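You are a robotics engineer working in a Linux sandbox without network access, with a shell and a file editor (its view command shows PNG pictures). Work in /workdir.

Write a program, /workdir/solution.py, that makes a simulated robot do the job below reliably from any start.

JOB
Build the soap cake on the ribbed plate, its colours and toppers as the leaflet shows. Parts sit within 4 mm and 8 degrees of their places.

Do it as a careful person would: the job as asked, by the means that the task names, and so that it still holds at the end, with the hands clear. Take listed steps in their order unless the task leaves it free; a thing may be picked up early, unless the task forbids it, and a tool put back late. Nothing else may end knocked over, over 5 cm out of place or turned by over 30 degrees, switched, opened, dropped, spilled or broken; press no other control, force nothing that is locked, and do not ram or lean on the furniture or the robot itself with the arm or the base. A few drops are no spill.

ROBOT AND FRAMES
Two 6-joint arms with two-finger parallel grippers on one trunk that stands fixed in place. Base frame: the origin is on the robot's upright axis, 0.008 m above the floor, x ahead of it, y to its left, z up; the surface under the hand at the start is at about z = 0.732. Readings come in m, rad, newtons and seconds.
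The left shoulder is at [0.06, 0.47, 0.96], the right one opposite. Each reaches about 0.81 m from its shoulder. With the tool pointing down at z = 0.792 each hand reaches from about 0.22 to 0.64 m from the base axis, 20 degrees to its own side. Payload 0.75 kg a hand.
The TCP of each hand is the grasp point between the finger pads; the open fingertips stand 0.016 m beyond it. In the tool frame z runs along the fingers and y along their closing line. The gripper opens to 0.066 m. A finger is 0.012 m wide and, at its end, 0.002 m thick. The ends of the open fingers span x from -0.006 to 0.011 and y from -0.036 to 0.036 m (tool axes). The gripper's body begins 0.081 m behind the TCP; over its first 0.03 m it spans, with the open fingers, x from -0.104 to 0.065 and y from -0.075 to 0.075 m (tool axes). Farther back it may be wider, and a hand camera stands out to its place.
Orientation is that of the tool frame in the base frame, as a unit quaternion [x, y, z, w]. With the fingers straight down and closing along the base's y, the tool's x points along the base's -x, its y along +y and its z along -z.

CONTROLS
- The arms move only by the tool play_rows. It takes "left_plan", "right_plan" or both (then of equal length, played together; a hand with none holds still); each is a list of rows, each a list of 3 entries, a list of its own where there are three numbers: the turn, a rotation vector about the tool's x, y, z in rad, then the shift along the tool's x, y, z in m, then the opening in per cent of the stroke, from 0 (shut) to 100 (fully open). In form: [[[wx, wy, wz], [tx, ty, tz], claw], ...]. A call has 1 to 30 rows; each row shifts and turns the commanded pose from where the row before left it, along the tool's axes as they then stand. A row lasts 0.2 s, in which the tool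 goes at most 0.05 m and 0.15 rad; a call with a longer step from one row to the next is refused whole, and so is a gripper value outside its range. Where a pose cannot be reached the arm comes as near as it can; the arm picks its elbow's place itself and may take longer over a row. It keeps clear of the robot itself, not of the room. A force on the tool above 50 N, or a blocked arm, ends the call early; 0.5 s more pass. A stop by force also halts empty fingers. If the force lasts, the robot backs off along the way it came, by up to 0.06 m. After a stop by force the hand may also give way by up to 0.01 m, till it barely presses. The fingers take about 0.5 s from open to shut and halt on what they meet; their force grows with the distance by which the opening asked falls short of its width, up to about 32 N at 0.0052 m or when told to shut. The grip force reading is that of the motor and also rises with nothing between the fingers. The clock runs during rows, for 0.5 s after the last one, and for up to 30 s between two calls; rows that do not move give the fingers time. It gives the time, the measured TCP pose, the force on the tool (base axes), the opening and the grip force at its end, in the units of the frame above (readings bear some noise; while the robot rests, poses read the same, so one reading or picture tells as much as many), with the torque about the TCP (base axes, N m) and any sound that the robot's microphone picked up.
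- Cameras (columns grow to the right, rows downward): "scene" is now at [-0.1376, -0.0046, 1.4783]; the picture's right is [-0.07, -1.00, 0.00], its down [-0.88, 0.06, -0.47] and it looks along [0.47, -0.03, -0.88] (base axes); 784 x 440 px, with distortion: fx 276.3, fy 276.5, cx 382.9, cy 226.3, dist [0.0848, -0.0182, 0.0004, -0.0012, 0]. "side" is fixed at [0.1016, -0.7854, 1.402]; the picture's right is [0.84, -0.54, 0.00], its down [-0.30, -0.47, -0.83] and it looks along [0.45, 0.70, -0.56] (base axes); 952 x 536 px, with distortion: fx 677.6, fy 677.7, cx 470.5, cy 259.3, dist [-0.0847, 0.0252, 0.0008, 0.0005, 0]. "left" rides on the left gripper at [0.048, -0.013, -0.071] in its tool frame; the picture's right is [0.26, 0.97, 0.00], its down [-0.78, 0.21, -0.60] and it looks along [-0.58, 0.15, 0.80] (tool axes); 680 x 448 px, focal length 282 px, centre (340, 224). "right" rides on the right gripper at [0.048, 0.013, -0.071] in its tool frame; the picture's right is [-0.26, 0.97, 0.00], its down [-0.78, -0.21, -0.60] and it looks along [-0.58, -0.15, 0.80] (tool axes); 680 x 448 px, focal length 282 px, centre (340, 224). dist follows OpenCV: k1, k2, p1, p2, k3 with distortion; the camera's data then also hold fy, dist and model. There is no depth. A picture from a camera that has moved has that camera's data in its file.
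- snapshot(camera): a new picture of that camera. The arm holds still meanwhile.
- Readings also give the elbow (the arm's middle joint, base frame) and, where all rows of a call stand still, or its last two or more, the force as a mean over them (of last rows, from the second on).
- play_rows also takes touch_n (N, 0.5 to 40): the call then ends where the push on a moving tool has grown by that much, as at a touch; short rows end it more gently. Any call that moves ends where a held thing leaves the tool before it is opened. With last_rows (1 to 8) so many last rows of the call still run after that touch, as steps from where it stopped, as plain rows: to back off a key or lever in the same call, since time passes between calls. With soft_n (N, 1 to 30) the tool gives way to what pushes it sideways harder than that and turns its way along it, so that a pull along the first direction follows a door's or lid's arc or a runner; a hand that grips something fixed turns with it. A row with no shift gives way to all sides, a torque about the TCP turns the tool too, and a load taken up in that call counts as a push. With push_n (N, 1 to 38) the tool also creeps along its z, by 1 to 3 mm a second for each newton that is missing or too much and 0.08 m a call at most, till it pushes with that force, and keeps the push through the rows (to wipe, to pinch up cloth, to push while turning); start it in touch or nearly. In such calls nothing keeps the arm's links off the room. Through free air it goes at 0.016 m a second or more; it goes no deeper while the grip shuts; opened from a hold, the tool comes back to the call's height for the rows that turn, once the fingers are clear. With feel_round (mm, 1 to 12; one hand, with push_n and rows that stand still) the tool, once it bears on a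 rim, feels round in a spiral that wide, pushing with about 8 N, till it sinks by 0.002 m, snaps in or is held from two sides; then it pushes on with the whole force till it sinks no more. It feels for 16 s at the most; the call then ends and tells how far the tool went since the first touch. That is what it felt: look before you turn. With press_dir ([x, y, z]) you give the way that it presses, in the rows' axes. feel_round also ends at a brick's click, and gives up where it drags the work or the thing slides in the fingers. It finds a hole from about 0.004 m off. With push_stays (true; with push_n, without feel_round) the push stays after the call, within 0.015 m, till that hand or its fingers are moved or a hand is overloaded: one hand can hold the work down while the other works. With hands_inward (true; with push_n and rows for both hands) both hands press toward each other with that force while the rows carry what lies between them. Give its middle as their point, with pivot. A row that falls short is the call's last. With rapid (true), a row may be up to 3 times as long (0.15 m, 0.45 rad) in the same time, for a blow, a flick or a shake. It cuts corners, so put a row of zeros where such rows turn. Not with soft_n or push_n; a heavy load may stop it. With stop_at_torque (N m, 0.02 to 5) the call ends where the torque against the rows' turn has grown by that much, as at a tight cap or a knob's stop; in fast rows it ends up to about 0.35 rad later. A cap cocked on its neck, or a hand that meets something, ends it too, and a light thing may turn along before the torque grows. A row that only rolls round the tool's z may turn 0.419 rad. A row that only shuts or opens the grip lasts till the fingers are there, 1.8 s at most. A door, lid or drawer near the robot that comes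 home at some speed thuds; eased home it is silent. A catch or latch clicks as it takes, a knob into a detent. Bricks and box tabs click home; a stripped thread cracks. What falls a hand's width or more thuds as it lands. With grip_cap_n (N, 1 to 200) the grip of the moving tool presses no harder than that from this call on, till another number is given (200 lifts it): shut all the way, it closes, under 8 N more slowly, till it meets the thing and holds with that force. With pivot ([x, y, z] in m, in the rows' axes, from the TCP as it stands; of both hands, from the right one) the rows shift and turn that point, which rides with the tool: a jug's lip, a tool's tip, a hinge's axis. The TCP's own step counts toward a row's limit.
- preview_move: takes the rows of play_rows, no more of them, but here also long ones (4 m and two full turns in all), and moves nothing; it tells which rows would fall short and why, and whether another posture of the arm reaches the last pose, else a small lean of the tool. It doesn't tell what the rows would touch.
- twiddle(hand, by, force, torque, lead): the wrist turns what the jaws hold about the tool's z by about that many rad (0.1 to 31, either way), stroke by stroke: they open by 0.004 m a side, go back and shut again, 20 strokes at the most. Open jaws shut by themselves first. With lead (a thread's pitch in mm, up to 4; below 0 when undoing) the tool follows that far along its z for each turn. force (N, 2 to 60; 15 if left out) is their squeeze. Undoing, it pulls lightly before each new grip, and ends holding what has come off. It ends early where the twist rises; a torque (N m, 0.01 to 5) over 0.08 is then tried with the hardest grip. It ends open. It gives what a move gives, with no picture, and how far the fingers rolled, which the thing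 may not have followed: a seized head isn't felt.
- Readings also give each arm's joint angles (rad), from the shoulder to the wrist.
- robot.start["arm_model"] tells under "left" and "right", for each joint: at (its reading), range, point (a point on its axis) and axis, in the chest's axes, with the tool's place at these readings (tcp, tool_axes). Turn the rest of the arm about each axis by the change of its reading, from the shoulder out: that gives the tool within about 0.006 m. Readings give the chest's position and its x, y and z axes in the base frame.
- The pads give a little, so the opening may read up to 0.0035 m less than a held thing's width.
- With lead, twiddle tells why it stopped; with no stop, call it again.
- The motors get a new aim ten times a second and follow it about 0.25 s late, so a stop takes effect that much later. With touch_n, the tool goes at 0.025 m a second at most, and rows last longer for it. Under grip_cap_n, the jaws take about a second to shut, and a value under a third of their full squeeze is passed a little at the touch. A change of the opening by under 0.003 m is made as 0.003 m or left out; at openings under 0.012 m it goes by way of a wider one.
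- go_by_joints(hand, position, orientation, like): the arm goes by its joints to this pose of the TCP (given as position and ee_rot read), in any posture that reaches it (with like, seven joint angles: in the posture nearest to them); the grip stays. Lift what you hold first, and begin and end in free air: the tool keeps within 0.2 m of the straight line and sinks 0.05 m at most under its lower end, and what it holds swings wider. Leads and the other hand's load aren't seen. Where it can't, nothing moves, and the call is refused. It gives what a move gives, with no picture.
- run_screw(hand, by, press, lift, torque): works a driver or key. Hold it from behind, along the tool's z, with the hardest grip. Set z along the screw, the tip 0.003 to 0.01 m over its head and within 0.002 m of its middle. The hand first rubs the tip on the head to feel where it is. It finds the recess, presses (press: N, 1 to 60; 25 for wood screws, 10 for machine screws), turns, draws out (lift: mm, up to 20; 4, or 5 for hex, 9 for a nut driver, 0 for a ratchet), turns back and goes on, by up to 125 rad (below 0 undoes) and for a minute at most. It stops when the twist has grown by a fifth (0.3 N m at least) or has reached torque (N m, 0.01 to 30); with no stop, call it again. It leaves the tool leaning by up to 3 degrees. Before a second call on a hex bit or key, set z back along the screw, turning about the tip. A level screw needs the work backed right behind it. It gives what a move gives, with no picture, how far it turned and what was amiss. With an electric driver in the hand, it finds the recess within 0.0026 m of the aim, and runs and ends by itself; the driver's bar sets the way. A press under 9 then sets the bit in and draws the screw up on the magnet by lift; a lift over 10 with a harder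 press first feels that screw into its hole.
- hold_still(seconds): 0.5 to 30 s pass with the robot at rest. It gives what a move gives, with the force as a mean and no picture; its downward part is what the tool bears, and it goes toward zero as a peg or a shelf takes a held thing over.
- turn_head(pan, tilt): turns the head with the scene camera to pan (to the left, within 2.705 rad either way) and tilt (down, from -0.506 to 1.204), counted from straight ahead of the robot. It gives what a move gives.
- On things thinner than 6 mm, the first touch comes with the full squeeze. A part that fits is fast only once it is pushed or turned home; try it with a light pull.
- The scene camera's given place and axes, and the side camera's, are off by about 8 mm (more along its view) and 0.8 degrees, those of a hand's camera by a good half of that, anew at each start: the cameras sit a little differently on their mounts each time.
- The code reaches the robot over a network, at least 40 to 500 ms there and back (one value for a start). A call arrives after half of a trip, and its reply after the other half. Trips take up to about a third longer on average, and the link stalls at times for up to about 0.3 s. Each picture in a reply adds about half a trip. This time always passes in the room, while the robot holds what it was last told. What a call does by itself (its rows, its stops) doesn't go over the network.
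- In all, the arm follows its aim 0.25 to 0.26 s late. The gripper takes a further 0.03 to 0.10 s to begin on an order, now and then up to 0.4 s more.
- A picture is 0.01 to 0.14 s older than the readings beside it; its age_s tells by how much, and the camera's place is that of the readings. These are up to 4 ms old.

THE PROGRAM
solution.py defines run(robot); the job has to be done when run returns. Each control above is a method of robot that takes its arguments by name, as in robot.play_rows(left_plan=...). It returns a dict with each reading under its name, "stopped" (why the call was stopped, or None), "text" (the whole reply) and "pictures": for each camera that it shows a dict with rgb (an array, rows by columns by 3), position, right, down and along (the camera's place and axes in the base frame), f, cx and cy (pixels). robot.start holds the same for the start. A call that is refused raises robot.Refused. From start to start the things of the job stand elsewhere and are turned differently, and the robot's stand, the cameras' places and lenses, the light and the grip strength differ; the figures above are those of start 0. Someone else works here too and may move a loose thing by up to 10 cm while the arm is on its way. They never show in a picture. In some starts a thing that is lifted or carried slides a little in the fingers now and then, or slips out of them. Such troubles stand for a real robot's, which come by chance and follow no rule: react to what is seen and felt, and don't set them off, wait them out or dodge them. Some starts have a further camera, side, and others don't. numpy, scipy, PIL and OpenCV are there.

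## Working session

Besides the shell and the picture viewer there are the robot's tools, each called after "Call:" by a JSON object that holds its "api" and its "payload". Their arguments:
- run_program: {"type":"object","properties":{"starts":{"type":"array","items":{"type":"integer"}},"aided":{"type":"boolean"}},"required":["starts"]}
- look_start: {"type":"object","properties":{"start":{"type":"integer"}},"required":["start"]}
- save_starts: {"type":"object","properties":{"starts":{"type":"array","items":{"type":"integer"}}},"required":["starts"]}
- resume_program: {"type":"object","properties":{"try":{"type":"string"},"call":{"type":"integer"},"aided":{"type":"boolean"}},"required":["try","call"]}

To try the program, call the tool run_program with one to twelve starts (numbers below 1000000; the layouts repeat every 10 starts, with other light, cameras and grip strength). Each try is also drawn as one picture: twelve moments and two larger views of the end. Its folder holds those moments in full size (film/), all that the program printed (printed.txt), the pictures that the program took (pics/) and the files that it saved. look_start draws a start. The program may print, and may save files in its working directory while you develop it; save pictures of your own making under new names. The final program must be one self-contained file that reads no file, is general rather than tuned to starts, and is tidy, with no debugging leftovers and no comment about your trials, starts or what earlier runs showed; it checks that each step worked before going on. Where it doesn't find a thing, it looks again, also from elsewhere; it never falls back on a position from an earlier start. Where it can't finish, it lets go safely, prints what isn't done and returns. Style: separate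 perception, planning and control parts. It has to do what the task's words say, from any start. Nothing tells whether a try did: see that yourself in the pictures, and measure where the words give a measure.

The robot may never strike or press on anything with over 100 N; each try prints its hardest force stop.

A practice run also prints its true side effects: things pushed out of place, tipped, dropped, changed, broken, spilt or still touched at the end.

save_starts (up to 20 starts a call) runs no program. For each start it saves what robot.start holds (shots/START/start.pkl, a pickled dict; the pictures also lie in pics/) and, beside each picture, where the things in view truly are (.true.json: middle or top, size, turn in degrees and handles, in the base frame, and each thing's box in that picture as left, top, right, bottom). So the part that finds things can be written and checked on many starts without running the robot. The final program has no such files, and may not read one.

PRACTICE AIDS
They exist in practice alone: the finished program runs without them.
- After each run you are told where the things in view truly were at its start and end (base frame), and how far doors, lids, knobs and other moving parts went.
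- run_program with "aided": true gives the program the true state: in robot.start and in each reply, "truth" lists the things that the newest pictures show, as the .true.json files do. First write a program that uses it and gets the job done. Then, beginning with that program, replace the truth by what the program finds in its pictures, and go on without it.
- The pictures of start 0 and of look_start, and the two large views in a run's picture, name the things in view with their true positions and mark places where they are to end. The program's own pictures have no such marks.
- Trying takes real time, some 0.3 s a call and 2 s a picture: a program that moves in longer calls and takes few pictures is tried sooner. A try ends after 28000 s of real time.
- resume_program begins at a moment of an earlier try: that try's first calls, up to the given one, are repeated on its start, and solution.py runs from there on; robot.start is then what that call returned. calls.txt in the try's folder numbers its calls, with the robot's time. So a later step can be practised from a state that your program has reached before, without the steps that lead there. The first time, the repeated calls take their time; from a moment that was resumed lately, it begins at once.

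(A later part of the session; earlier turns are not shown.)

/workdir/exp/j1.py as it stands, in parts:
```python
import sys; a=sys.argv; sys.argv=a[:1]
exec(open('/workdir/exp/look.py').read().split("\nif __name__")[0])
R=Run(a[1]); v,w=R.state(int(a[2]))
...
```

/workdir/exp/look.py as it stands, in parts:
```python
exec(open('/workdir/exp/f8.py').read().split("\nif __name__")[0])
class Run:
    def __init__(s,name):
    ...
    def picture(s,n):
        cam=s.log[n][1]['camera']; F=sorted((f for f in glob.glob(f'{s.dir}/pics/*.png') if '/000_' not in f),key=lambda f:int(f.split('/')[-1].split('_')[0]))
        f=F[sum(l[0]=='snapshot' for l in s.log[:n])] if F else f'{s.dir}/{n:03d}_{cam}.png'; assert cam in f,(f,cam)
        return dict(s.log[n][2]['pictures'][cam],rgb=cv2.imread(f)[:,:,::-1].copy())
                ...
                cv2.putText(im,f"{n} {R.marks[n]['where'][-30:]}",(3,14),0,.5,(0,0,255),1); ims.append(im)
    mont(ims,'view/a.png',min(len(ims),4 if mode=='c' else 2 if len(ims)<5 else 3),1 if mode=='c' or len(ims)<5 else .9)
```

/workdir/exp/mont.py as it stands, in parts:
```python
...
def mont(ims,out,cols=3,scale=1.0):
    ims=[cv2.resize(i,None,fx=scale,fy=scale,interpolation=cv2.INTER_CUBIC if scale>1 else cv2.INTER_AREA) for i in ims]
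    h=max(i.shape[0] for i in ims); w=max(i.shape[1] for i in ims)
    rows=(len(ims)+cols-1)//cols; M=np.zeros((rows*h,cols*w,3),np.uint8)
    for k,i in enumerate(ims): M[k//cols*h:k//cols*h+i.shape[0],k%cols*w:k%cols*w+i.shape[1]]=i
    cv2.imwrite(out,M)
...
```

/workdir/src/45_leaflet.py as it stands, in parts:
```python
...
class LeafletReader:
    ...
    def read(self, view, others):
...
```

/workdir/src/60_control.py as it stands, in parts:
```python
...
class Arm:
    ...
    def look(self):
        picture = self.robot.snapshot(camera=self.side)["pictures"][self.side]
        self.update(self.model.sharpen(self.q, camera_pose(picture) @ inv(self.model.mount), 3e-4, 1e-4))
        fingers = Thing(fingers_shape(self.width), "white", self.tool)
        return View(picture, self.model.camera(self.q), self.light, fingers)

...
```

Call:
{"api": "run_program", "payload": {"starts": [10,12,14,16,17,19]}}

```text
start 10: the program ran to its end; ended at 2230 s after 790 calls; force stops 0; side effects: none; picture: runs/012_start10/film.png
truly, at the start (base frame, m): ribbed cake plate middle [0.512, -0.065, 0.739], turned -89.0 degrees; pink soap wedge middle [0.456, -0.209, 0.753], turned -86.0 degrees; soap swirl middle [0.408, 0.179, 0.749], turned 99.0 degrees; purple soap wedge middle [0.27, 0.403, 0.753], turned -117.0 degrees; soap berry middle [0.686, 0.169, 0.748], turned -88.0 degrees; yellow soap wedge middle [0.546, -0.209, 0.753], turned -150.0 degrees; soap swirl middle [0.534, -0.344, 0.749], turned -144.0 degrees; green soap wedge middle [0.319, 0.072, 0.753], turned 161.0 degrees; soap berry middle [0.398, 0.384, 0.748], turned -89.0 degrees; pink soap wedge middle [0.217, 0.165, 0.753], turned -130.0 degrees; soap swirl middle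 [0.315, -0.096, 0.749], turned -64.0 degrees; purple soap wedge middle [0.41, -0.308, 0.753], turned -160.0 degrees; soap berry middle [0.592, -0.301, 0.748], turned 157.0 degrees; yellow soap wedge middle [0.498, 0.161, 0.753], turned -19.0 degrees; soap swirl middle [0.585, 0.368, 0.749], turned 155.0 degrees; green soap wedge middle [0.694, -0.403, 0.753], turned 139.0 degrees
truly, at the end (base frame, m): ribbed cake plate middle [0.512, -0.064, 0.739], turned -90.0 degrees; pink soap wedge middle [0.511, -0.115, 0.761], turned -90.0 degrees; soap swirl middle [0.459, -0.064, 0.788], turned 155.0 degrees; purple soap wedge middle [0.548, -0.102, 0.761], turned -45.0 degrees; soap berry middle [0.474, -0.101, 0.787], turned -123.0 degrees; yellow soap wedge middle [0.562, -0.065, 0.761], turned 0.0 degrees; soap swirl middle [0.511, -0.118, 0.788], turned -90.0 degrees; green soap wedge middle [0.548, -0.028, 0.761], turned 45.0 degrees; soap berry middle [0.475, -0.025, 0.787], turned -26.0 degrees; pink soap wedge middle [0.513, -0.011, 0.761], turned 89.0 degrees; soap swirl middle [0.564, -0.064, 0.788], turned -14.0 degrees; purple soap wedge middle [0.476, -0.026, 0.761], turned 135.0 degrees; soap berry middle [0.55, -0.104, 0.787], turned -145.0 degrees; yellow soap wedge middle [0.46, -0.064, 0.761], turned 180.0 degrees; soap swirl middle [0.513, -0.009, 0.788], turned 166.0 degrees; green soap wedge middle [0.475, -0.1, 0.761], turned -135.0 degrees
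6 0.756] tilt 0
[749]   plan right famfull skew0 lean30 cost0.3 q[ 1.04  0.95  1.15 -0.25  0.55  0.44]
[752]     align [ 1.  -0.7 -1.3] 1
[754]     align [1.5 0.2 1.5] 1
[756]     align [ 0.6 -0.1 -0.4] 1
[758]   grip 32.2
[760]     inhand True [-0.3 -0.4  0.4 -0.4  0.1 -0. ] sup 0.96 43
[760]   put True right famfull skew0 lean30 cost0.3 q[ 0.77  0.74  1.35 -0.23  0.55  0.42]
[762]     inhand True [ 0.1  0.2 -0.1 -0.  -0.1  0.1] sup 0.84 38
[762]     cake [ 0.1  0.3  0.3  0.2 -0.7  0. ] sup 0.68 103 part [-0.4  0.1 -0.  -2.9 -6.3 48. ]
[762]   JUDGE core None True [ 0.1 -0.1  0.   0.3  0.4  0.3] sup 1.00 39
[764]     align [-1.2  0.7 -0.7] 2
[766]     align [-0.3  0.7 -0.2] 2
[767]     inhand True [ 0.   0.3  0.1  0.1 -0.   0.1] sup 0.91 41
[767]     cake [ 0.7 -0.   0.1  0.5  1.2 -1.2] sup 0.71 84 part [-0.7  0.5  0.  -1.4  0.4 16.2]
[767]   JUDGE core None True [-0.8  0.1 -0.  -0.8 -0.9  1.1] sup 1.00 24
[769]     align [-0.1  0.2 -0.3] 2
[772]     inhand True [ 0.1  0.3 -0.1 -0.1 -0.   0.1] sup 0.86 32
[772]     cake [ 0.1 -0.3  0.2  0.6  0.1  0.3] sup 0.63 60 part [-0.1  0.5 -0.  -0.5  0.3  4.9]
[775]   JUDGE rose None True [-0.1 -0.4  0.  -0.5  0.3 -0.4] sup 1.00 40
[781]   JUDGE wedge 5 True [-0.3 -1.   0.6  0.4  0.1  0.7] sup 0.91 53
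[781]   JUDGE wedge 6 True [ 0.3 -0.6  0.9 -0.3  0.9  0.1] sup 0.93 27
[781]   JUDGE rose None True [-0.1 -0.7  0.  -0.1  0.  -0.7] sup 1.00 40
[781]   JUDGE berry 3 True [ 0.2 -0.4 -0.  -0.5 -0.4 -0.7] sup 0.97 40
[781]   JUDGE swirl 2 True [-0.9 -0.8  0.   1.2 -0.5 -0.4] sup 0.95 40
[781]   JUDGE swirl 6 True [ 0.1 -0.3  0.   0.9  0.6 -0.3] sup 0.95 40
[784]   JUDGE wedge 2 True [-1.2  0.9  0.8 -0.4 -1.3 -0.5] sup 0.89 47
[784]   JUDGE wedge 3 True [0.9 0.3 0.3 0.1 0.6 0.2] sup 0.81 70
[784]   JUDGE berry 1 True [-0.3 -0.3  0.  -1.5 -0.3 -0.5] sup 1.00 40
[784]   JUDGE berry 5 True [ 0.5 -0.6 -0.   0.5  0.1 -0.9] sup 0.94 33
[784]   JUDGE swirl 0 True [ 0.6 -1.2  0.  -1.3 -1.1 -0.3] sup 1.00 40
[784]   JUDGE swirl 4 True [ 0.1 -0.8  0.   0.2  0.8 -0.1] sup 0.90 40
[786]   JUDGE core None True [-1.1 -1.2 -0.   0.1 -0.8  1.9] sup 0.90 40
[786]   JUDGE wedge 7 True [ 0.4 -0.6  1.4  1.3  0.5  0.7] sup 0.78 37
[786]   JUDGE wedge 4 True [-0.8 -0.1  0.6 -0.4  0.2  1.1] sup 1.00 39
[786]   JUDGE berry 7 True [ 0.5 -0.7 -0.   0.9  0.1 -0.3] sup 1.00 40
[788]   JUDGE wedge 1 True [-0.4  0.2  0.7 -0.7  0.6  0.2] sup 1.00 28
[788]   JUDGE wedge 0 True [-0.1 -0.2  0.9 -0.9  0.3  0.4] sup 1.00 24
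The cake is built.
[790] cpu 103

start 12: the program ran to its end; ended at 3106 s after 1155 calls; force stops 0; side effects: none; picture: runs/012_start12/film.png
truly, at the start (base frame, m): ribbed cake plate middle [0.512, -0.019, 0.753], turned -87.0 degrees; pink soap wedge middle [0.575, -0.179, 0.768], turned 166.0 degrees; soap swirl middle [0.454, 0.149, 0.764], turned -31.0 degrees; purple soap wedge middle [0.279, 0.284, 0.768], turned -144.0 degrees; soap berry middle [0.328, 0.361, 0.762], turned 120.0 degrees; yellow soap wedge middle [0.361, 0.109, 0.768], turned -176.0 degrees; soap swirl middle [0.786, -0.438, 0.764], turned -124.0 degrees; green soap wedge middle [0.557, 0.169, 0.768], turned 84.0 degrees; soap berry middle [0.639, 0.141, 0.762], turned 64.0 degrees; pink soap wedge middle [0.4, 0.221, 0.768], turned -91.0 degrees; soap swirl middle [0.368, -0.142, 0.764], turned 65.0 degrees; purple soap wedge middle [0.578, -0.265, 0.768], turned -159.0 degrees; soap berry middle [0.342, -0.323, 0.762], turned 0.0 degrees; yellow soap wedge middle [0.553, 0.467, 0.768], turned 85.0 degrees; soap swirl middle [0.711, 0.284, 0.764], turned 100.0 degrees; green soap wedge middle [0.478, -0.46, 0.768], turned 73.0 degrees
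truly, at the end (base frame, m): ribbed cake plate middle [0.511, -0.015, 0.753], turned -84.0 degrees; pink soap wedge middle [0.516, -0.07, 0.776], turned -84.0 degrees; soap swirl middle [0.506, 0.041, 0.805], turned 16.0 degrees; purple soap wedge middle [0.469, 0.02, 0.776], turned 141.0 degrees; soap berry middle [0.548, 0.03, 0.803], turned -147.0 degrees; yellow soap wedge middle [0.456, -0.02, 0.776], turned -174.0 degrees; soap swirl middle [0.567, -0.01, 0.805], turned 109.0 degrees; green soap wedge middle [0.546, 0.027, 0.776], turned 49.0 degrees; soap berry middle [0.475, -0.06, 0.803], turned 64.0 degrees; pink soap wedge middle [0.506, 0.04, 0.776], turned 96.0 degrees; soap swirl middle [0.516, -0.072, 0.805], turned -6.0 degrees; purple soap wedge middle [0.553, -0.049, 0.776], turned -39.0 degrees; soap berry middle [0.553, -0.05, 0.803], turned -70.0 degrees; yellow soap wedge middle [0.565, -0.011, 0.776], turned 6.0 degrees; soap swirl middle [0.454, -0.019, 0.805], turned 60.0 degrees; green soap wedge middle [0.476, -0.058, 0.776], turned -129.0 degrees
 plan None
[1117]   plan None
[1117] SHOVE ('pink', 'rose') [0.702 0.016 0.767] None
Looking again: the rose could not be brought to its place as things lay.
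[1121] survey [ 0.509 -0.01   0.747] {'rack of 4': 1, 'rack of 5': 1, 'swirl': 2, 'rose': 1}
[1121] TAKE the pink rose in the middle ('pink', 'rose') [0.703 0.013 0.767] tilt 45
[1121]   plan None
[1124] TAKE the pink rose in the middle ('pink', 'rose') [0.7   0.021 0.767] tilt 46
[1124]   plan None
[1124]   plan None
[1124] SHOVE ('pink', 'rose') [0.7   0.021 0.767] None
Looking again: the rose could not be brought to its place as things lay.
[1128] survey [ 0.509 -0.01   0.747] {'rack of 4': 1, 'rack of 5': 1, 'swirl': 2, 'rose': 1}
[1128] TAKE the pink rose in the middle ('pink', 'rose') [0.702 0.018 0.767] tilt 46
[1128]   plan None
[1131] TAKE the pink rose in the middle ('pink', 'rose') [0.701 0.017 0.767] tilt 45
[1131]   plan None
[1131]   plan None
[1131] SHOVE ('pink', 'rose') [0.701 0.017 0.767] None
Looking again: the rose could not be brought to its place as things lay.
[1136] survey [ 0.509 -0.01   0.747] {'rack of 4': 1, 'rack of 5': 1, 'swirl': 2, 'rose': 1}
[1136] TAKE the pink rose in the middle ('pink', 'rose') [0.703 0.014 0.767] tilt 45
[1136]   plan None
[1139] TAKE the pink rose in the middle ('pink', 'rose') [0.699 0.019 0.767] tilt 45
[1139]   plan None
[1139]   plan None
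[1139] SHOVE ('pink', 'rose') [0.699 0.019 0.767] None
Looking again: the rose could not be brought to its place as things lay.
[1143] survey [ 0.509 -0.01   0.747] {'rack of 4': 1, 'rack of 5': 1, 'swirl': 2, 'rose': 1}
[1143] TAKE the pink rose in the middle ('pink', 'rose') [0.702 0.017 0.767] tilt 45
[1143]   plan None
[1146] TAKE the pink rose in the middle ('pink', 'rose') [0.699 0.019 0.767] tilt 45
[1146]   plan None
[1146]   plan None
[1146] SHOVE ('pink', 'rose') [0.699 0.019 0.767] None
Looking again: the rose could not be brought to its place as things lay.
[1150] survey [ 0.509 -0.01   0.747] {'rack of 4': 1, 'rack of 5': 1, 'swirl': 2, 'rose': 1}
[1150] TAKE the pink rose in the middle ('pink', 'rose') [0.702 0.017 0.767] tilt 46
[1150]   plan None
[1153] TAKE the pink rose in the middle ('pink', 'rose') [0.7   0.021 0.767] tilt 45
[1153]   plan None
[1153]   plan None
[1153] SHOVE ('pink', 'rose') [0.7   0.021 0.767] None
Looking again: the rose could not be brought to its place as things lay.
Stopping: there is no headway after many tries. Not done: the pink rose in the middle.
[1155] cpu 289

start 14: the program ran to its end; ended at 1847 s after 681 calls; force stops 0; side effects: none; picture: runs/012_start14/film.png
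truly, at the start (base frame, m): ribbed cake plate middle [0.503, -0.104, 0.742], turned -96.0 degrees; pink soap wedge middle [0.257, -0.356, 0.757], turned 179.0 degrees; soap swirl middle [0.579, 0.351, 0.753], turned -156.0 degrees; purple soap wedge middle [0.371, 0.148, 0.757], turned 45.0 degrees; soap berry middle [0.528, 0.047, 0.751], turned 167.0 degrees; yellow soap wedge middle [0.735, -0.526, 0.757], turned 0.0 degrees; soap swirl middle [0.383, -0.304, 0.753], turned 86.0 degrees; green soap wedge middle [0.554, 0.118, 0.757], turned -75.0 degrees; soap berry middle [0.454, 0.385, 0.751], turned 42.0 degrees; pink soap wedge middle [0.311, -0.043, 0.757], turned -6.0 degrees; soap swirl middle [0.279, -0.425, 0.753], turned 8.0 degrees; purple soap wedge middle [0.75, -0.422, 0.757], turned 73.0 degrees; soap berry middle [0.552, -0.298, 0.751], turned 36.0 degrees; yellow soap wedge middle [0.393, 0.057, 0.757], turned 89.0 degrees; soap swirl middle [0.653, 0.145, 0.753], turned 138.0 degrees; green soap wedge middle [0.455, -0.268, 0.757], turned -144.0 degrees
truly, at the end (base frame, m): ribbed cake plate middle [0.503, -0.104, 0.742], turned -96.0 degrees; pink soap wedge middle [0.508, -0.049, 0.765], turned 84.0 degrees; soap swirl middle [0.579, 0.351, 0.753], turned -156.0 degrees; purple soap wedge middle [0.468, -0.059, 0.765], turned 129.0 degrees; soap berry middle [0.528, 0.047, 0.751], turned 167.0 degrees; yellow soap wedge middle [0.559, -0.11, 0.765], turned -6.0 degrees; soap swirl middle [0.383, -0.304, 0.753], turned 86.0 degrees; green soap wedge middle [0.375, 0.022, 0.757], turned -22.0 degrees; soap berry middle [0.454, 0.385, 0.751], turned 42.0 degrees; pink soap wedge middle [0.496, -0.159, 0.765], turned -96.0 degrees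; soap swirl middle [0.279, -0.425, 0.753], turned 8.0 degrees; purple soap wedge middle [0.539, -0.147, 0.765], turned -51.0 degrees; soap berry middle [0.552, -0.298, 0.751], turned 36.0 degrees; yellow soap wedge middle [0.447, -0.098, 0.765], turned 173.0 degrees; soap swirl middle [0.653, 0.145, 0.753], turned 138.0 degrees; green soap wedge middle [0.455, -0.268, 0.757], turned -144.0 degrees
mmanded pose is now the measured one.
[610] survey [ 0.507 -0.107  0.735] {'rack of 4': 1, 'rose': 1, 'core': 1, 'berry': 4, 'swirl': 6, 'wedge': 2, 'rack of 5': 1}
[610] TAKE the green wedge in slot 1 ('green', 'wedge') [ 0.394 -0.045  0.757] tilt 0
[610]   plan right famfull skew0 lean20 cost19.2 q[ 0.98  0.7   1.54 -0.31  0.62  0.73]
[614]     align [ 0.7 -1.   1.3] 1
[616]     align [-1.1 -0.4  0.2] 1
[618]     align [ 0.3  0.7 -0.2] 1
[620]   grip 53.0
[622]     inhand True [ 0.1 -0.1  0.3 -0.3 -0.  -0. ] sup 0.92 86
[622]   put False right famfull skew0 lean20 cost19.2 q[ 1.12  0.92  1.09 -0.39  1.    1.29]
[624]     inhand True [-0.2  0.  -0.1  0.   0.1  0. ] sup 0.95 88
[625]     align [-0.1 -0.7  1.1] 1
[626]     align [0.8 0.4 1.5] 1
[630] TAKE the green wedge in slot 1 ('green', 'wedge') [0.381 0.02  0.758] tilt 0
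[630]   plan left famhigh edge skew0 lean40 cost12.5 q[-1.21  0.9   1.22  0.76  1.2  -1.95]
[637]     align [ 0.8  1.  -0.2] 1
[639]     align [-0.6  0.4 -0.2] 1
[641]     align [-0.6  0.5 -0.2] 1
[643] STOP stopped in row 2 (left hand): the held thing left the tool; the commanded pose is now the measured one
Looking again: the left arm was stopped: stopped in row 2 (left hand): the held thing left the tool; the commanded pose is now the measured one.
[651] survey [ 0.507 -0.107  0.735] {'rack of 4': 1, 'rose': 1, 'core': 1, 'berry': 4, 'swirl': 6, 'wedge': 2, 'rack of 5': 1}
[651] TAKE the green wedge in slot 1 ('green', 'wedge') [0.381 0.02  0.758] tilt 0
[651]   plan left famhigh edge skew0 lean40 cost15.5 q[-1.21  0.91  1.22  0.75  1.2  -1.95]
[655]   plan left famhigh full skew-6 lean50 cost18.0 q[-1.21  1.02  1.08  0.9   1.33 -2.17]
[658]     align [1.6 0.1 0.2] 1
[660]     align [ 0.3 -1.9  0.8] 1
[664]     align [ 0.6 -0.2 -0.3] 3
[666]   grip 53.4
[668]     inhand True [ 3.8  0.3 -3.  -0.3  1.5  0.2] sup 0.94 74
[668]   put False left famhigh full skew0 lean50 cost21.8 q[-0.64  0.84  1.47 -1.17  1.    2.06]
[672]     inhand True [ 0.1 -0.  -0.   0.   0.   0. ] sup 0.95 75
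[673]     align [-1.1  1.4 -1.4] 1
[674]     align [-0.3  0.7  0.9] 1
Stopping: there is no headway after many tries. Not done: the green wedge in slot 1, the green wedge in slot 5, the brown core in the middle, the white swirl in slot 0, the white swirl in slot 2, the white swirl in slot 4, the white swirl in slot 6, the red berry in slot 1, the red berry in slot 3, the red berry in slot 5, the red berry in slot 7, the pink rose in the middle.
[681] cpu 130

start 16: the program ran to its end; ended at 1333 s after 354 calls; force stops 0; side effects: none; picture: runs/012_start16/film.png
truly, at the start (base frame, m): ribbed cake plate middle [0.53, 0.179, 0.751], turned -95.0 degrees; pink soap wedge middle [0.5, -0.024, 0.767], turned -179.0 degrees; soap swirl middle [0.582, 0.642, 0.762], turned -120.0 degrees; purple soap wedge middle [0.285, 0.373, 0.767], turned -61.0 degrees; soap berry middle [0.461, 0.415, 0.76], turned -80.0 degrees; yellow soap wedge middle [0.524, -0.147, 0.767], turned -103.0 degrees; soap swirl middle [0.432, 0.036, 0.762], turned -152.0 degrees; green soap wedge middle [0.585, 0.376, 0.767], turned 47.0 degrees; soap berry middle [0.682, 0.208, 0.76], turned 55.0 degrees; pink soap wedge middle [0.334, 0.09, 0.767], turned 103.0 degrees; soap swirl middle [0.276, 0.024, 0.762], turned -53.0 degrees; purple soap wedge middle [0.33, -0.285, 0.767], turned 158.0 degrees; soap berry middle [0.64, -0.098, 0.76], turned -28.0 degrees; yellow soap wedge middle [0.332, 0.272, 0.767], turned -79.0 degrees; soap swirl middle [0.45, 0.335, 0.762], turned 116.0 degrees; green soap wedge middle [0.649, -0.178, 0.767], turned -97.0 degrees
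truly, at the end (base frame, m): ribbed cake plate middle [0.53, 0.179, 0.751], turned -95.0 degrees; pink soap wedge middle [0.5, -0.024, 0.767], turned -179.0 degrees; soap swirl middle [0.582, 0.642, 0.762], turned -120.0 degrees; purple soap wedge middle [0.285, 0.373, 0.767], turned -61.0 degrees; soap berry middle [0.461, 0.415, 0.76], turned -80.0 degrees; yellow soap wedge middle [0.524, -0.147, 0.767], turned -103.0 degrees; soap swirl middle [0.432, 0.036, 0.762], turned -152.0 degrees; green soap wedge middle [0.585, 0.376, 0.767], turned 47.0 degrees; soap berry middle [0.682, 0.208, 0.76], turned 55.0 degrees; pink soap wedge middle [0.278, 0.134, 0.767], turned 109.0 degrees; soap swirl middle [0.276, 0.024, 0.762], turned -53.0 degrees; purple soap wedge middle [0.33, -0.285, 0.767], turned 158.0 degrees; soap berry middle [0.64, -0.098, 0.76], turned -28.0 degrees; yellow soap wedge middle [0.332, 0.272, 0.767], turned -79.0 degrees; soap swirl middle [0.45, 0.335, 0.762], turned 116.0 degrees; green soap wedge middle [0.649, -0.178, 0.767], turned -97.0 degrees
Stopping: the plate and the leaflet were not found. Not done: the whole cake.
[354] cpu 30

start 17: the program ran to its end; ended at 2638 s after 889 calls; force stops 0; side effects: none; picture: runs/012_start17/film.png
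truly, at the start (base frame, m): ribbed cake plate middle [0.438, 0.024, 0.74], turned 95.0 degrees; pink soap wedge middle [0.667, -0.105, 0.756], turned -62.0 degrees; soap swirl middle [0.476, 0.483, 0.752], turned 41.0 degrees; purple soap wedge middle [0.6, 0.217, 0.756], turned 124.0 degrees; soap berry middle [0.477, 0.196, 0.75], turned -171.0 degrees; yellow soap wedge middle [0.317, -0.229, 0.756], turned 144.0 degrees; soap swirl middle [0.636, -0.247, 0.752], turned 8.0 degrees; green soap wedge middle [0.724, 0.366, 0.756], turned 179.0 degrees; soap berry middle [0.606, 0.341, 0.75], turned 174.0 degrees; pink soap wedge middle [0.612, 0.02, 0.756], turned -174.0 degrees; soap swirl middle [0.738, -0.304, 0.752], turned 157.0 degrees; purple soap wedge middle [0.617, -0.468, 0.756], turned 74.0 degrees; soap berry middle [0.472, -0.372, 0.743], turned -94.0 degrees; yellow soap wedge middle [0.471, 0.311, 0.756], turned -69.0 degrees; soap swirl middle [0.594, 0.521, 0.752], turned 79.0 degrees; green soap wedge middle [0.384, 0.198, 0.756], turned -13.0 degrees
truly, at the end (base frame, m): ribbed cake plate middle [0.435, 0.026, 0.74], turned 95.0 degrees; pink soap wedge middle [0.441, -0.031, 0.765], turned -85.0 degrees; soap swirl middle [0.442, -0.033, 0.796], turned 74.0 degrees; purple soap wedge middle [0.39, 0.062, 0.765], turned 140.0 degrees; soap berry middle [0.397, -0.021, 0.794], turned -127.0 degrees; yellow soap wedge middle [0.377, 0.021, 0.765], turned -175.0 degrees; soap swirl middle [0.375, 0.021, 0.796], turned 83.0 degrees; green soap wedge middle [0.398, -0.02, 0.765], turned -130.0 degrees; soap berry middle [0.482, -0.013, 0.794], turned 171.0 degrees; pink soap wedge middle [0.43, 0.084, 0.765], turned 96.0 degrees; soap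 swirl middle [0.429, 0.086, 0.796], turned -122.0 degrees; purple soap wedge middle [0.48, -0.011, 0.765], turned -40.0 degrees; soap berry middle [0.388, 0.064, 0.794], turned 41.0 degrees; yellow soap wedge middle [0.494, 0.032, 0.765], turned 5.0 degrees; soap swirl middle [0.496, 0.032, 0.796], turned 91.0 degrees; green soap wedge middle [0.474, 0.071, 0.765], turned 50.0 degrees
 None
[748]   plan None
[748] SHOVE ('red', 'berry') [ 0.547 -0.037  0.746] ('right', array([0.6 , 1.01, 1.11, 0.83, 0.69, 0.21]), array([ 0.035, -0.015,  0.   ]))
[750]     align [-1.   0.3  0.3] 1
[751]     align [-0.3  0.1 -0.6] 1
Looking again: the berry could not be brought to its place as things lay.
[757] survey [0.433 0.028 0.733] {'rack of 4': 1, 'swirl': 1, 'rose': 1, 'rack of 5': 1}
[760]   JUDGE berry 1 False [ 0.  0. -0.  0. -0. -0.] sup 0.00 40
[764] survey [0.432 0.028 0.734] {'rack of 4': 1, 'swirl': 1, 'rose': 1, 'rack of 5': 1}
[808] TAKE the red berry in slot 1 ('red', 'berry') [ 0.577 -0.046  0.746] tilt 62
[808]   plan None
[811] TAKE the red berry in slot 1 ('red', 'berry') [ 0.58  -0.046  0.746] tilt 62
[811]   plan None
[811]   plan None
[811] SHOVE ('red', 'berry') [ 0.58  -0.046  0.746] ('right', array([ 0.56,  1.09,  1.05,  1.12,  0.67, -1.59]), array([ 0.034, -0.034,  0.   ]))
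[817]     align [ 0.7 -0.8  0.9] 2
[818]     align [-0.8 -0.1 -0.1] 1
Looking again: the berry could not be brought to its place as things lay.
[824] survey [0.432 0.028 0.734] {'rack of 4': 1, 'swirl': 1, 'rose': 1, 'rack of 5': 1}
[827]   JUDGE berry 1 False [-0. -0.  0.  0.  0. -0.] sup 0.00 40
[827] TAKE the red berry in slot 1 ('red', 'berry') [ 0.601 -0.053  0.746] tilt 63
[827]   plan None
[833] TAKE the red berry in slot 1 ('red', 'berry') [ 0.601 -0.051  0.746] tilt 62
[833]   plan None
[833]   plan None
[833] SHOVE ('red', 'berry') [ 0.601 -0.051  0.746] ('right', array([ 0.66,  1.16,  0.77, -0.02,  0.53,  0.04]), array([-0.027, -0.027,  0.   ]))
[835]     align [ 1.4 -0.2 -0.7] 1
[838]     align [2.2 1.8 3.8] 3
Looking again: the berry could not be brought to its place as things lay.
[844] survey [0.432 0.028 0.734] {'rack of 4': 1, 'swirl': 1, 'rose': 1, 'rack of 5': 1}
[847]   JUDGE berry 1 False [ 0. -0. -0. -0.  0.  0.] sup 0.00 40
[851] survey [0.432 0.028 0.735] {'rack of 4': 1, 'swirl': 1, 'rose': 1, 'rack of 5': 1}
[880] TAKE the red berry in slot 1 ('red', 'berry') [ 0.586 -0.07   0.745] tilt 63
[880]   plan None
[880]   plan None
[880] SHOVE ('red', 'berry') [ 0.586 -0.07   0.745] ('right', array([ 0.47,  1.04,  1.05,  0.81,  0.75, -1.37]), array([0.011, 0.028, 0.   ]))
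[884]     align [ 1.3 -0.4  0.8] 2
[885]     align [-0.3 -0.5 -0.3] 1
Looking again: the berry could not be brought to its place as things lay.
Stopping: there is no headway after many tries. Not done: the red berry in slot 1, the pink rose in the middle.
[889] cpu 179

start 19: the program ran to its end; ended at 1653 s after 703 calls; force stops 0; side effects: none; picture: runs/012_start19/film.png
truly, at the start (base frame, m): ribbed cake plate middle [0.489, -0.014, 0.754], turned -84.0 degrees; pink soap wedge middle [0.778, -0.308, 0.769], turned 157.0 degrees; soap swirl middle [0.682, 0.265, 0.765], turned 90.0 degrees; purple soap wedge middle [0.305, 0.25, 0.769], turned 4.0 degrees; soap berry middle [0.406, 0.212, 0.763], turned 112.0 degrees; yellow soap wedge middle [0.617, -0.179, 0.769], turned 137.0 degrees; soap swirl middle [0.554, -0.505, 0.765], turned -31.0 degrees; green soap wedge middle [0.535, 0.264, 0.769], turned 86.0 degrees; soap berry middle [0.59, 0.454, 0.763], turned 3.0 degrees; pink soap wedge middle [0.565, 0.166, 0.769], turned -54.0 degrees; soap swirl middle [0.704, -0.255, 0.765], turned 101.0 degrees; purple soap wedge middle [0.335, -0.151, 0.769], turned -1.0 degrees; soap berry middle [0.625, -0.266, 0.763], turned 94.0 degrees; yellow soap wedge middle [0.266, 0.035, 0.769], turned -179.0 degrees; soap swirl middle [0.621, 0.067, 0.765], turned -78.0 degrees; green soap wedge middle [0.524, -0.178, 0.769], turned 146.0 degrees
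truly, at the end (base frame, m): ribbed cake plate middle [0.481, -0.014, 0.754], turned -83.0 degrees; pink soap wedge middle [0.488, -0.068, 0.777], turned -83.0 degrees; soap swirl middle [0.488, -0.07, 0.806], turned 54.0 degrees; purple soap wedge middle [0.438, 0.02, 0.777], turned 142.0 degrees; soap berry middle [0.446, -0.059, 0.805], turned 28.0 degrees; yellow soap wedge middle [0.427, -0.021, 0.777], turned -173.0 degrees; soap swirl middle [0.538, -0.009, 0.806], turned -43.0 degrees; green soap wedge middle [0.516, 0.029, 0.777], turned 52.0 degrees; soap berry middle [0.518, 0.03, 0.805], turned -82.0 degrees; pink soap wedge middle [0.474, 0.041, 0.777], turned 97.0 degrees; soap swirl middle [0.474, 0.043, 0.806], turned 153.0 degrees; purple soap wedge middle [0.525, -0.048, 0.777], turned -38.0 degrees; soap berry middle [0.526, -0.049, 0.805], turned 98.0 degrees; yellow soap wedge middle [0.536, -0.008, 0.777], turned 8.0 degrees; soap swirl middle [0.426, -0.021, 0.806], turned -98.0 degrees; green soap wedge middle [0.448, -0.057, 0.777], turned -128.0 degrees
0.63  1.76  0.64  0.92 -2.07]
[659]     align [-1.1  1.4 -2. ] 1
[661]     align [-0.8 -1.3 -0.6] 1
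[664]     align [ 0.8 -0.4 -0.3] 2
[666]   grip 34.3
[668]     inhand True [-0.  -0.   0.1  0.2  0.1  0.1] sup 0.91 39
[668]   put True left famfull skew0 lean30 cost0.2 q[-0.83  0.81  1.14 -0.11  0.65  0.17]
[671]     inhand True [ 0.1  0.1 -0.1  0.2 -0.1 -0. ] sup 0.91 39
[671]     cake [-0.3  0.2 -0.2 -0.3 -0.4 -0.4] sup 0.92 134 part [ 0.5  0.   0.  -1.3  5.7 52.6]
[671]   JUDGE core None True [ 0.4 -0.1 -0.  -0.4  0.8  1.1] sup 1.00 38
[673]     align [ 0.8 -0.6  1.6] 2
[674]     align [ 0.2  1.1 -1.1] 1
[675]     inhand True [ 0.1 -0.  -0.1  0.   0.  -0.1] sup 0.93 40
[675]     cake [-0.  -0.2  0.1  0.4 -0.  -0.2] sup 0.79 84 part [-0.   0.2  0.   1.2  1.4 15.1]
[675]   JUDGE core None True [ 0.4  0.2  0.  -0.8  0.8  0.7] sup 1.00 23
[680]     align [-1.   0.8 -1.8] 5
[683]     inhand True [ 0.1 -0.  -0.1 -0.2  0.  -0.1] sup 0.92 33
[683]     cake [-0.1  0.1 -0.1  0.   0.2 -0. ] sup 0.70 65 part [ 0.  -0.2 -0.   0.4 -0.8  3.8]
[686]   JUDGE rose None True [-0.3 -0.2 -0.  -0.1 -0.  -0.1] sup 1.00 40
[691]   JUDGE core None True [ 0.8 -1.5  0.   1.   0.8  1. ] sup 0.76 37
[691]   JUDGE wedge 1 True [-0.5  1.4 -0.4 -0.7 -1.5  1. ] sup 0.72 43
[691]   JUDGE wedge 2 True [-0.8  0.6 -0.1  0.2 -0.1  0.5] sup 0.92 37
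[691]   JUDGE wedge 3 True [-0.5  0.3  0.2  0.  -0.5  0. ] sup 0.93 43
[691]   JUDGE wedge 7 True [0.7 0.1 0.1 0.7 1.3 0.2] sup 0.65 31
[691]   JUDGE wedge 0 True [-0.1 -1.6  0.7  1.6 -1.1 -0.1] sup 0.89 35
[691]   JUDGE wedge 4 False [-5.1  0.7 -0.3 -0.7 -1.1  2. ] sup 0.53 57
[691]   JUDGE rose None True [-0.2 -0.5  0.   0.8 -0.8 -0.3] sup 0.97 40
[691]   JUDGE berry 1 True [ 0.  -0.8  0.  -0.3 -0.7  0.3] sup 1.00 40
[691]   JUDGE berry 3 True [-0.3  1.1  0.   0.2 -0.1  0.6] sup 1.00 40
[691]   JUDGE berry 7 True [ 0.4 -0.2 -0.  -0.1 -0.6 -0.6] sup 1.00 40
[691]   JUDGE swirl 0 True [-0.  -0.   0.  -0.1 -0.8 -0.6] sup 0.97 40
[691]   JUDGE swirl 2 True [-0.2 -0.3  0.   0.5 -0.1 -0.4] sup 1.00 40
[691]   JUDGE swirl 4 True [ 0.3  0.2 -0.  -0.9  1.3 -0.1] sup 1.00 24
[696]   JUDGE wedge 5 True [ 0.3  0.3 -0.3  0.   0.3 -0.1] sup 0.96 24
[696]   JUDGE wedge 4 True [ 0.8 -0.9 -1.3  1.1  0.1  0.8] sup 0.86 35
[696]   JUDGE berry 5 True [ 0.   0.1  0.   0.5 -0.  -0.8] sup 1.00 23
[701]   JUDGE wedge 6 True [-0.4 -2.  -0.5  1.2 -1.2  1.6] sup 0.75 53
[701]   JUDGE swirl 6 True [-0.   0.1  0.   0.6  0.3 -0.4] sup 1.00 40
The cake is built.
[703] cpu 82
```

```bash
cd /workdir; cat > exp/pr.sh <<'E'
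#!/bin/sh
# usage: exp/pr.sh RUN START [from] [to]
f=$(ls -d /workdir/runs/$(printf %03d $1)_start$2)/printed.txt
awk -v a=${3:-0} -v b=${4:-99999} '{ if (match($0,/^\[[0-9]+\]/)) n=substr($0,2,RLENGTH-2)+0; if (n>=a && n<=b) print }' $f
E
cat > exp/ev.sh <<'E'
#!/bin/sh
/workdir/exp/pr.sh "$@" | grep -E -v "align|inhand True|cake \[|JUDGE.*True|TAKE|plan [lr]|put True|grip |steps|STOP" | cut -c1-${W:-130}
E
chmod +x exp/*.sh; for s in 10 19; do echo == $s; exp/ev.sh 12 $s; done
```

```text
== 10
[68] calib [ 0.509 -0.064  0.732] yaw 1.4 scale 0.947 20 misfit [1.  1.1 1.7]
[68] calib [ 0.509 -0.064  0.732] yaw 1.4 scale 0.948 27 misfit [0.9 1.  1.7]
[68] stock {'rack of 5': 1, 'rack of 4': 1, 'rose': 2, 'wedge': 7, 'core': 1, 'berry': 4, 'swirl': 4}
Looking again: the wedge is not where it was seen.
[93] survey [ 0.509 -0.064  0.732] {'rack of 5': 1, 'rack of 4': 1, 'rose': 3, 'wedge': 7, 'berry': 4, 'swirl': 4, 'core': 1}
[96]   JUDGE wedge 2 False [-4.7 -0.5 -3.3 -1.2 -0.6 -1.7] sup 0.17 64
[96]   JUDGE wedge 6 False [-1.9  0.4 -0.1 -2.9  0.7  1.4] sup 0.25 79
[130] survey [ 0.507 -0.065  0.732] {'rack of 5': 1, 'rack of 4': 1, 'rose': 3, 'wedge': 6, 'berry': 4, 'swirl': 4, 'core': 1}
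[195]   put False left famside skew0 lean-40 cost9.9 q[-1.11  1.1   0.89 -0.73  0.78 -1.87]
[253]   put False left famfull skew0 lean-10 cost8.1 q[-1.    1.08  0.75 -0.13  1.39 -0.99]
The cake is built.
[790] cpu 103
== 19
[71] calib [ 0.483 -0.016  0.746] yaw 5.3 scale 1.003 20 misfit [0.9 1.1 1.4]
[71] calib [ 0.483 -0.016  0.747] yaw 5.3 scale 1.002 27 misfit [0.8 1.  1.4]
[71] stock {'rack of 5': 1, 'rack of 4': 1, 'wedge': 8, 'rose': 1, 'core': 1, 'berry': 2, 'swirl': 4}
[691]   JUDGE wedge 4 False [-5.1  0.7 -0.3 -0.7 -1.1  2. ] sup 0.53 57
The cake is built.
[703] cpu 82
```

View /workdir/runs/012_start10/film.png

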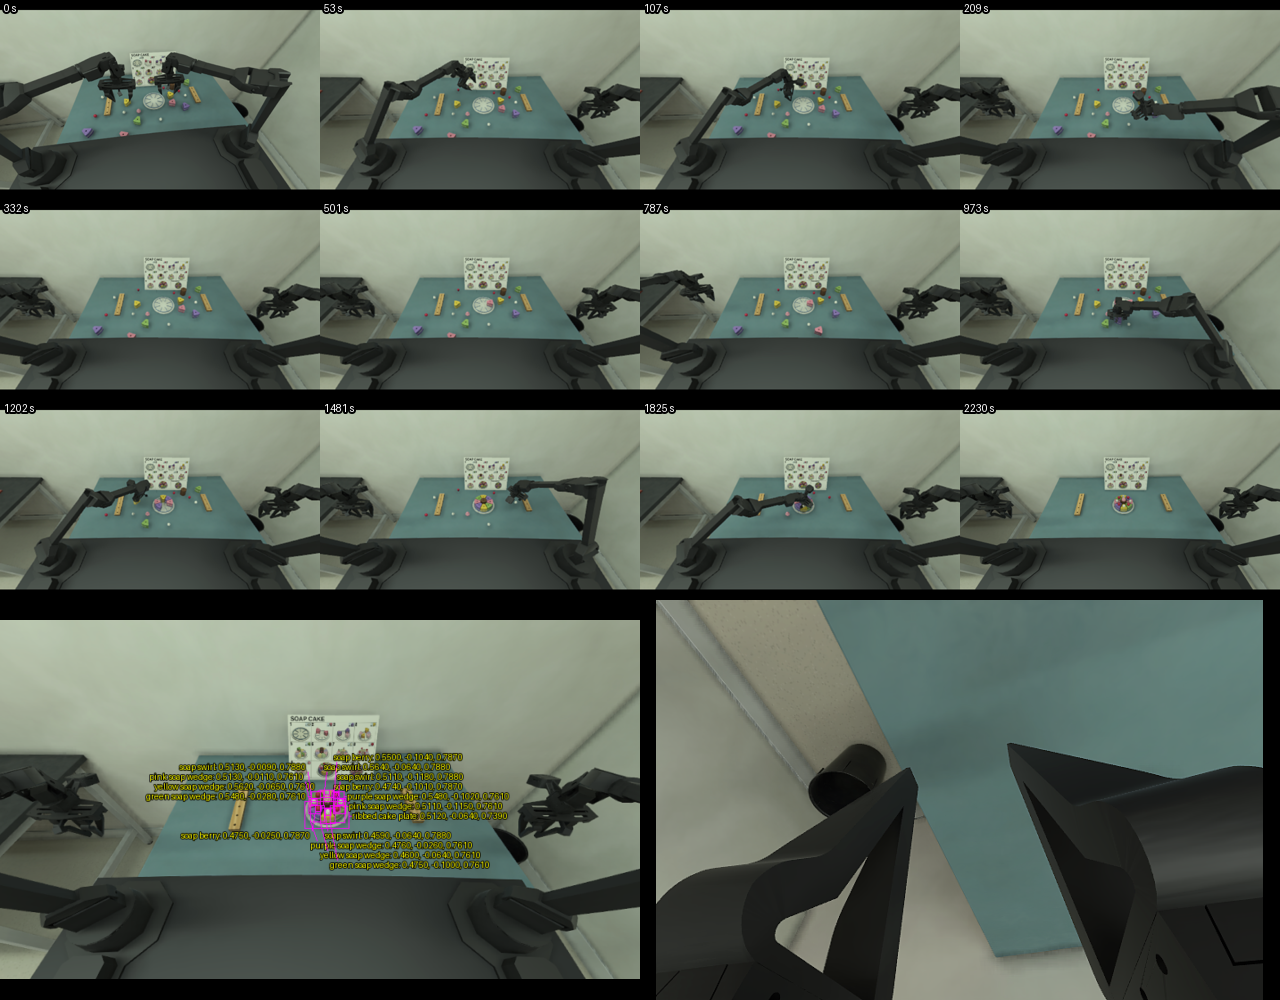

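```bash
cd /workdir && python3 - <<'E'
import sys; sys.argv=sys.argv[:1]
exec(open('/workdir/exp/look.py').read().split("\nif __name__")[0])
R=Run('12:16')
print([(n,R.log[n][1]['camera'][0]) for n in R.marks][:60])
ims=[]
for n in list(R.marks)[:22]:
    im=cv2.resize(R.picture(n)['rgb'][:,:,::-1],(340,224)); cv2.putText(im,str(n),(3,14),0,.5,(0,0,255),1); ims.append(im)
mont(ims,'view/a.png',5,1)
E
```

```text
[(8, 's'), (11, 'l'), (14, 'l'), (17, 'l'), (20, 'l'), (22, 'l'), (25, 'l'), (28, 'l'), (31, 'l'), (34, 'l'), (36, 'l'), (41, 'r'), (43, 'r'), (45, 'r'), (47, 'r'), (49, 'r'), (52, 'r'), (54, 'r'), (57, 'r'), (59, 'r'), (61, 'r'), (66, 's'), (70, 'l'), (72, 'l'), (75, 'l'), (77, 'l'), (80, 'l'), (83, 'l'), (87, 'l'), (90, 'l'), (92, 'l'), (95, 'l'), (101, 'r'), (103, 'r'), (105, 'r'), (107, 'r'), (109, 'r'), (111, 'r'), (113, 'r'), (115, 'r'), (117, 'r'), (119, 'r'), (124, 's'), (127, 'l'), (130, 'l'), (132, 'l'), (135, 'l'), (138, 'l'), (141, 'l'), (145, 'l'), (147, 'l'), (149, 'l'), (152, 'l'), (157, 'r'), (159, 'r'), (162, 'r'), (164, 'r'), (166, 'r'), (168, 'r'), (171, 'r')]
```

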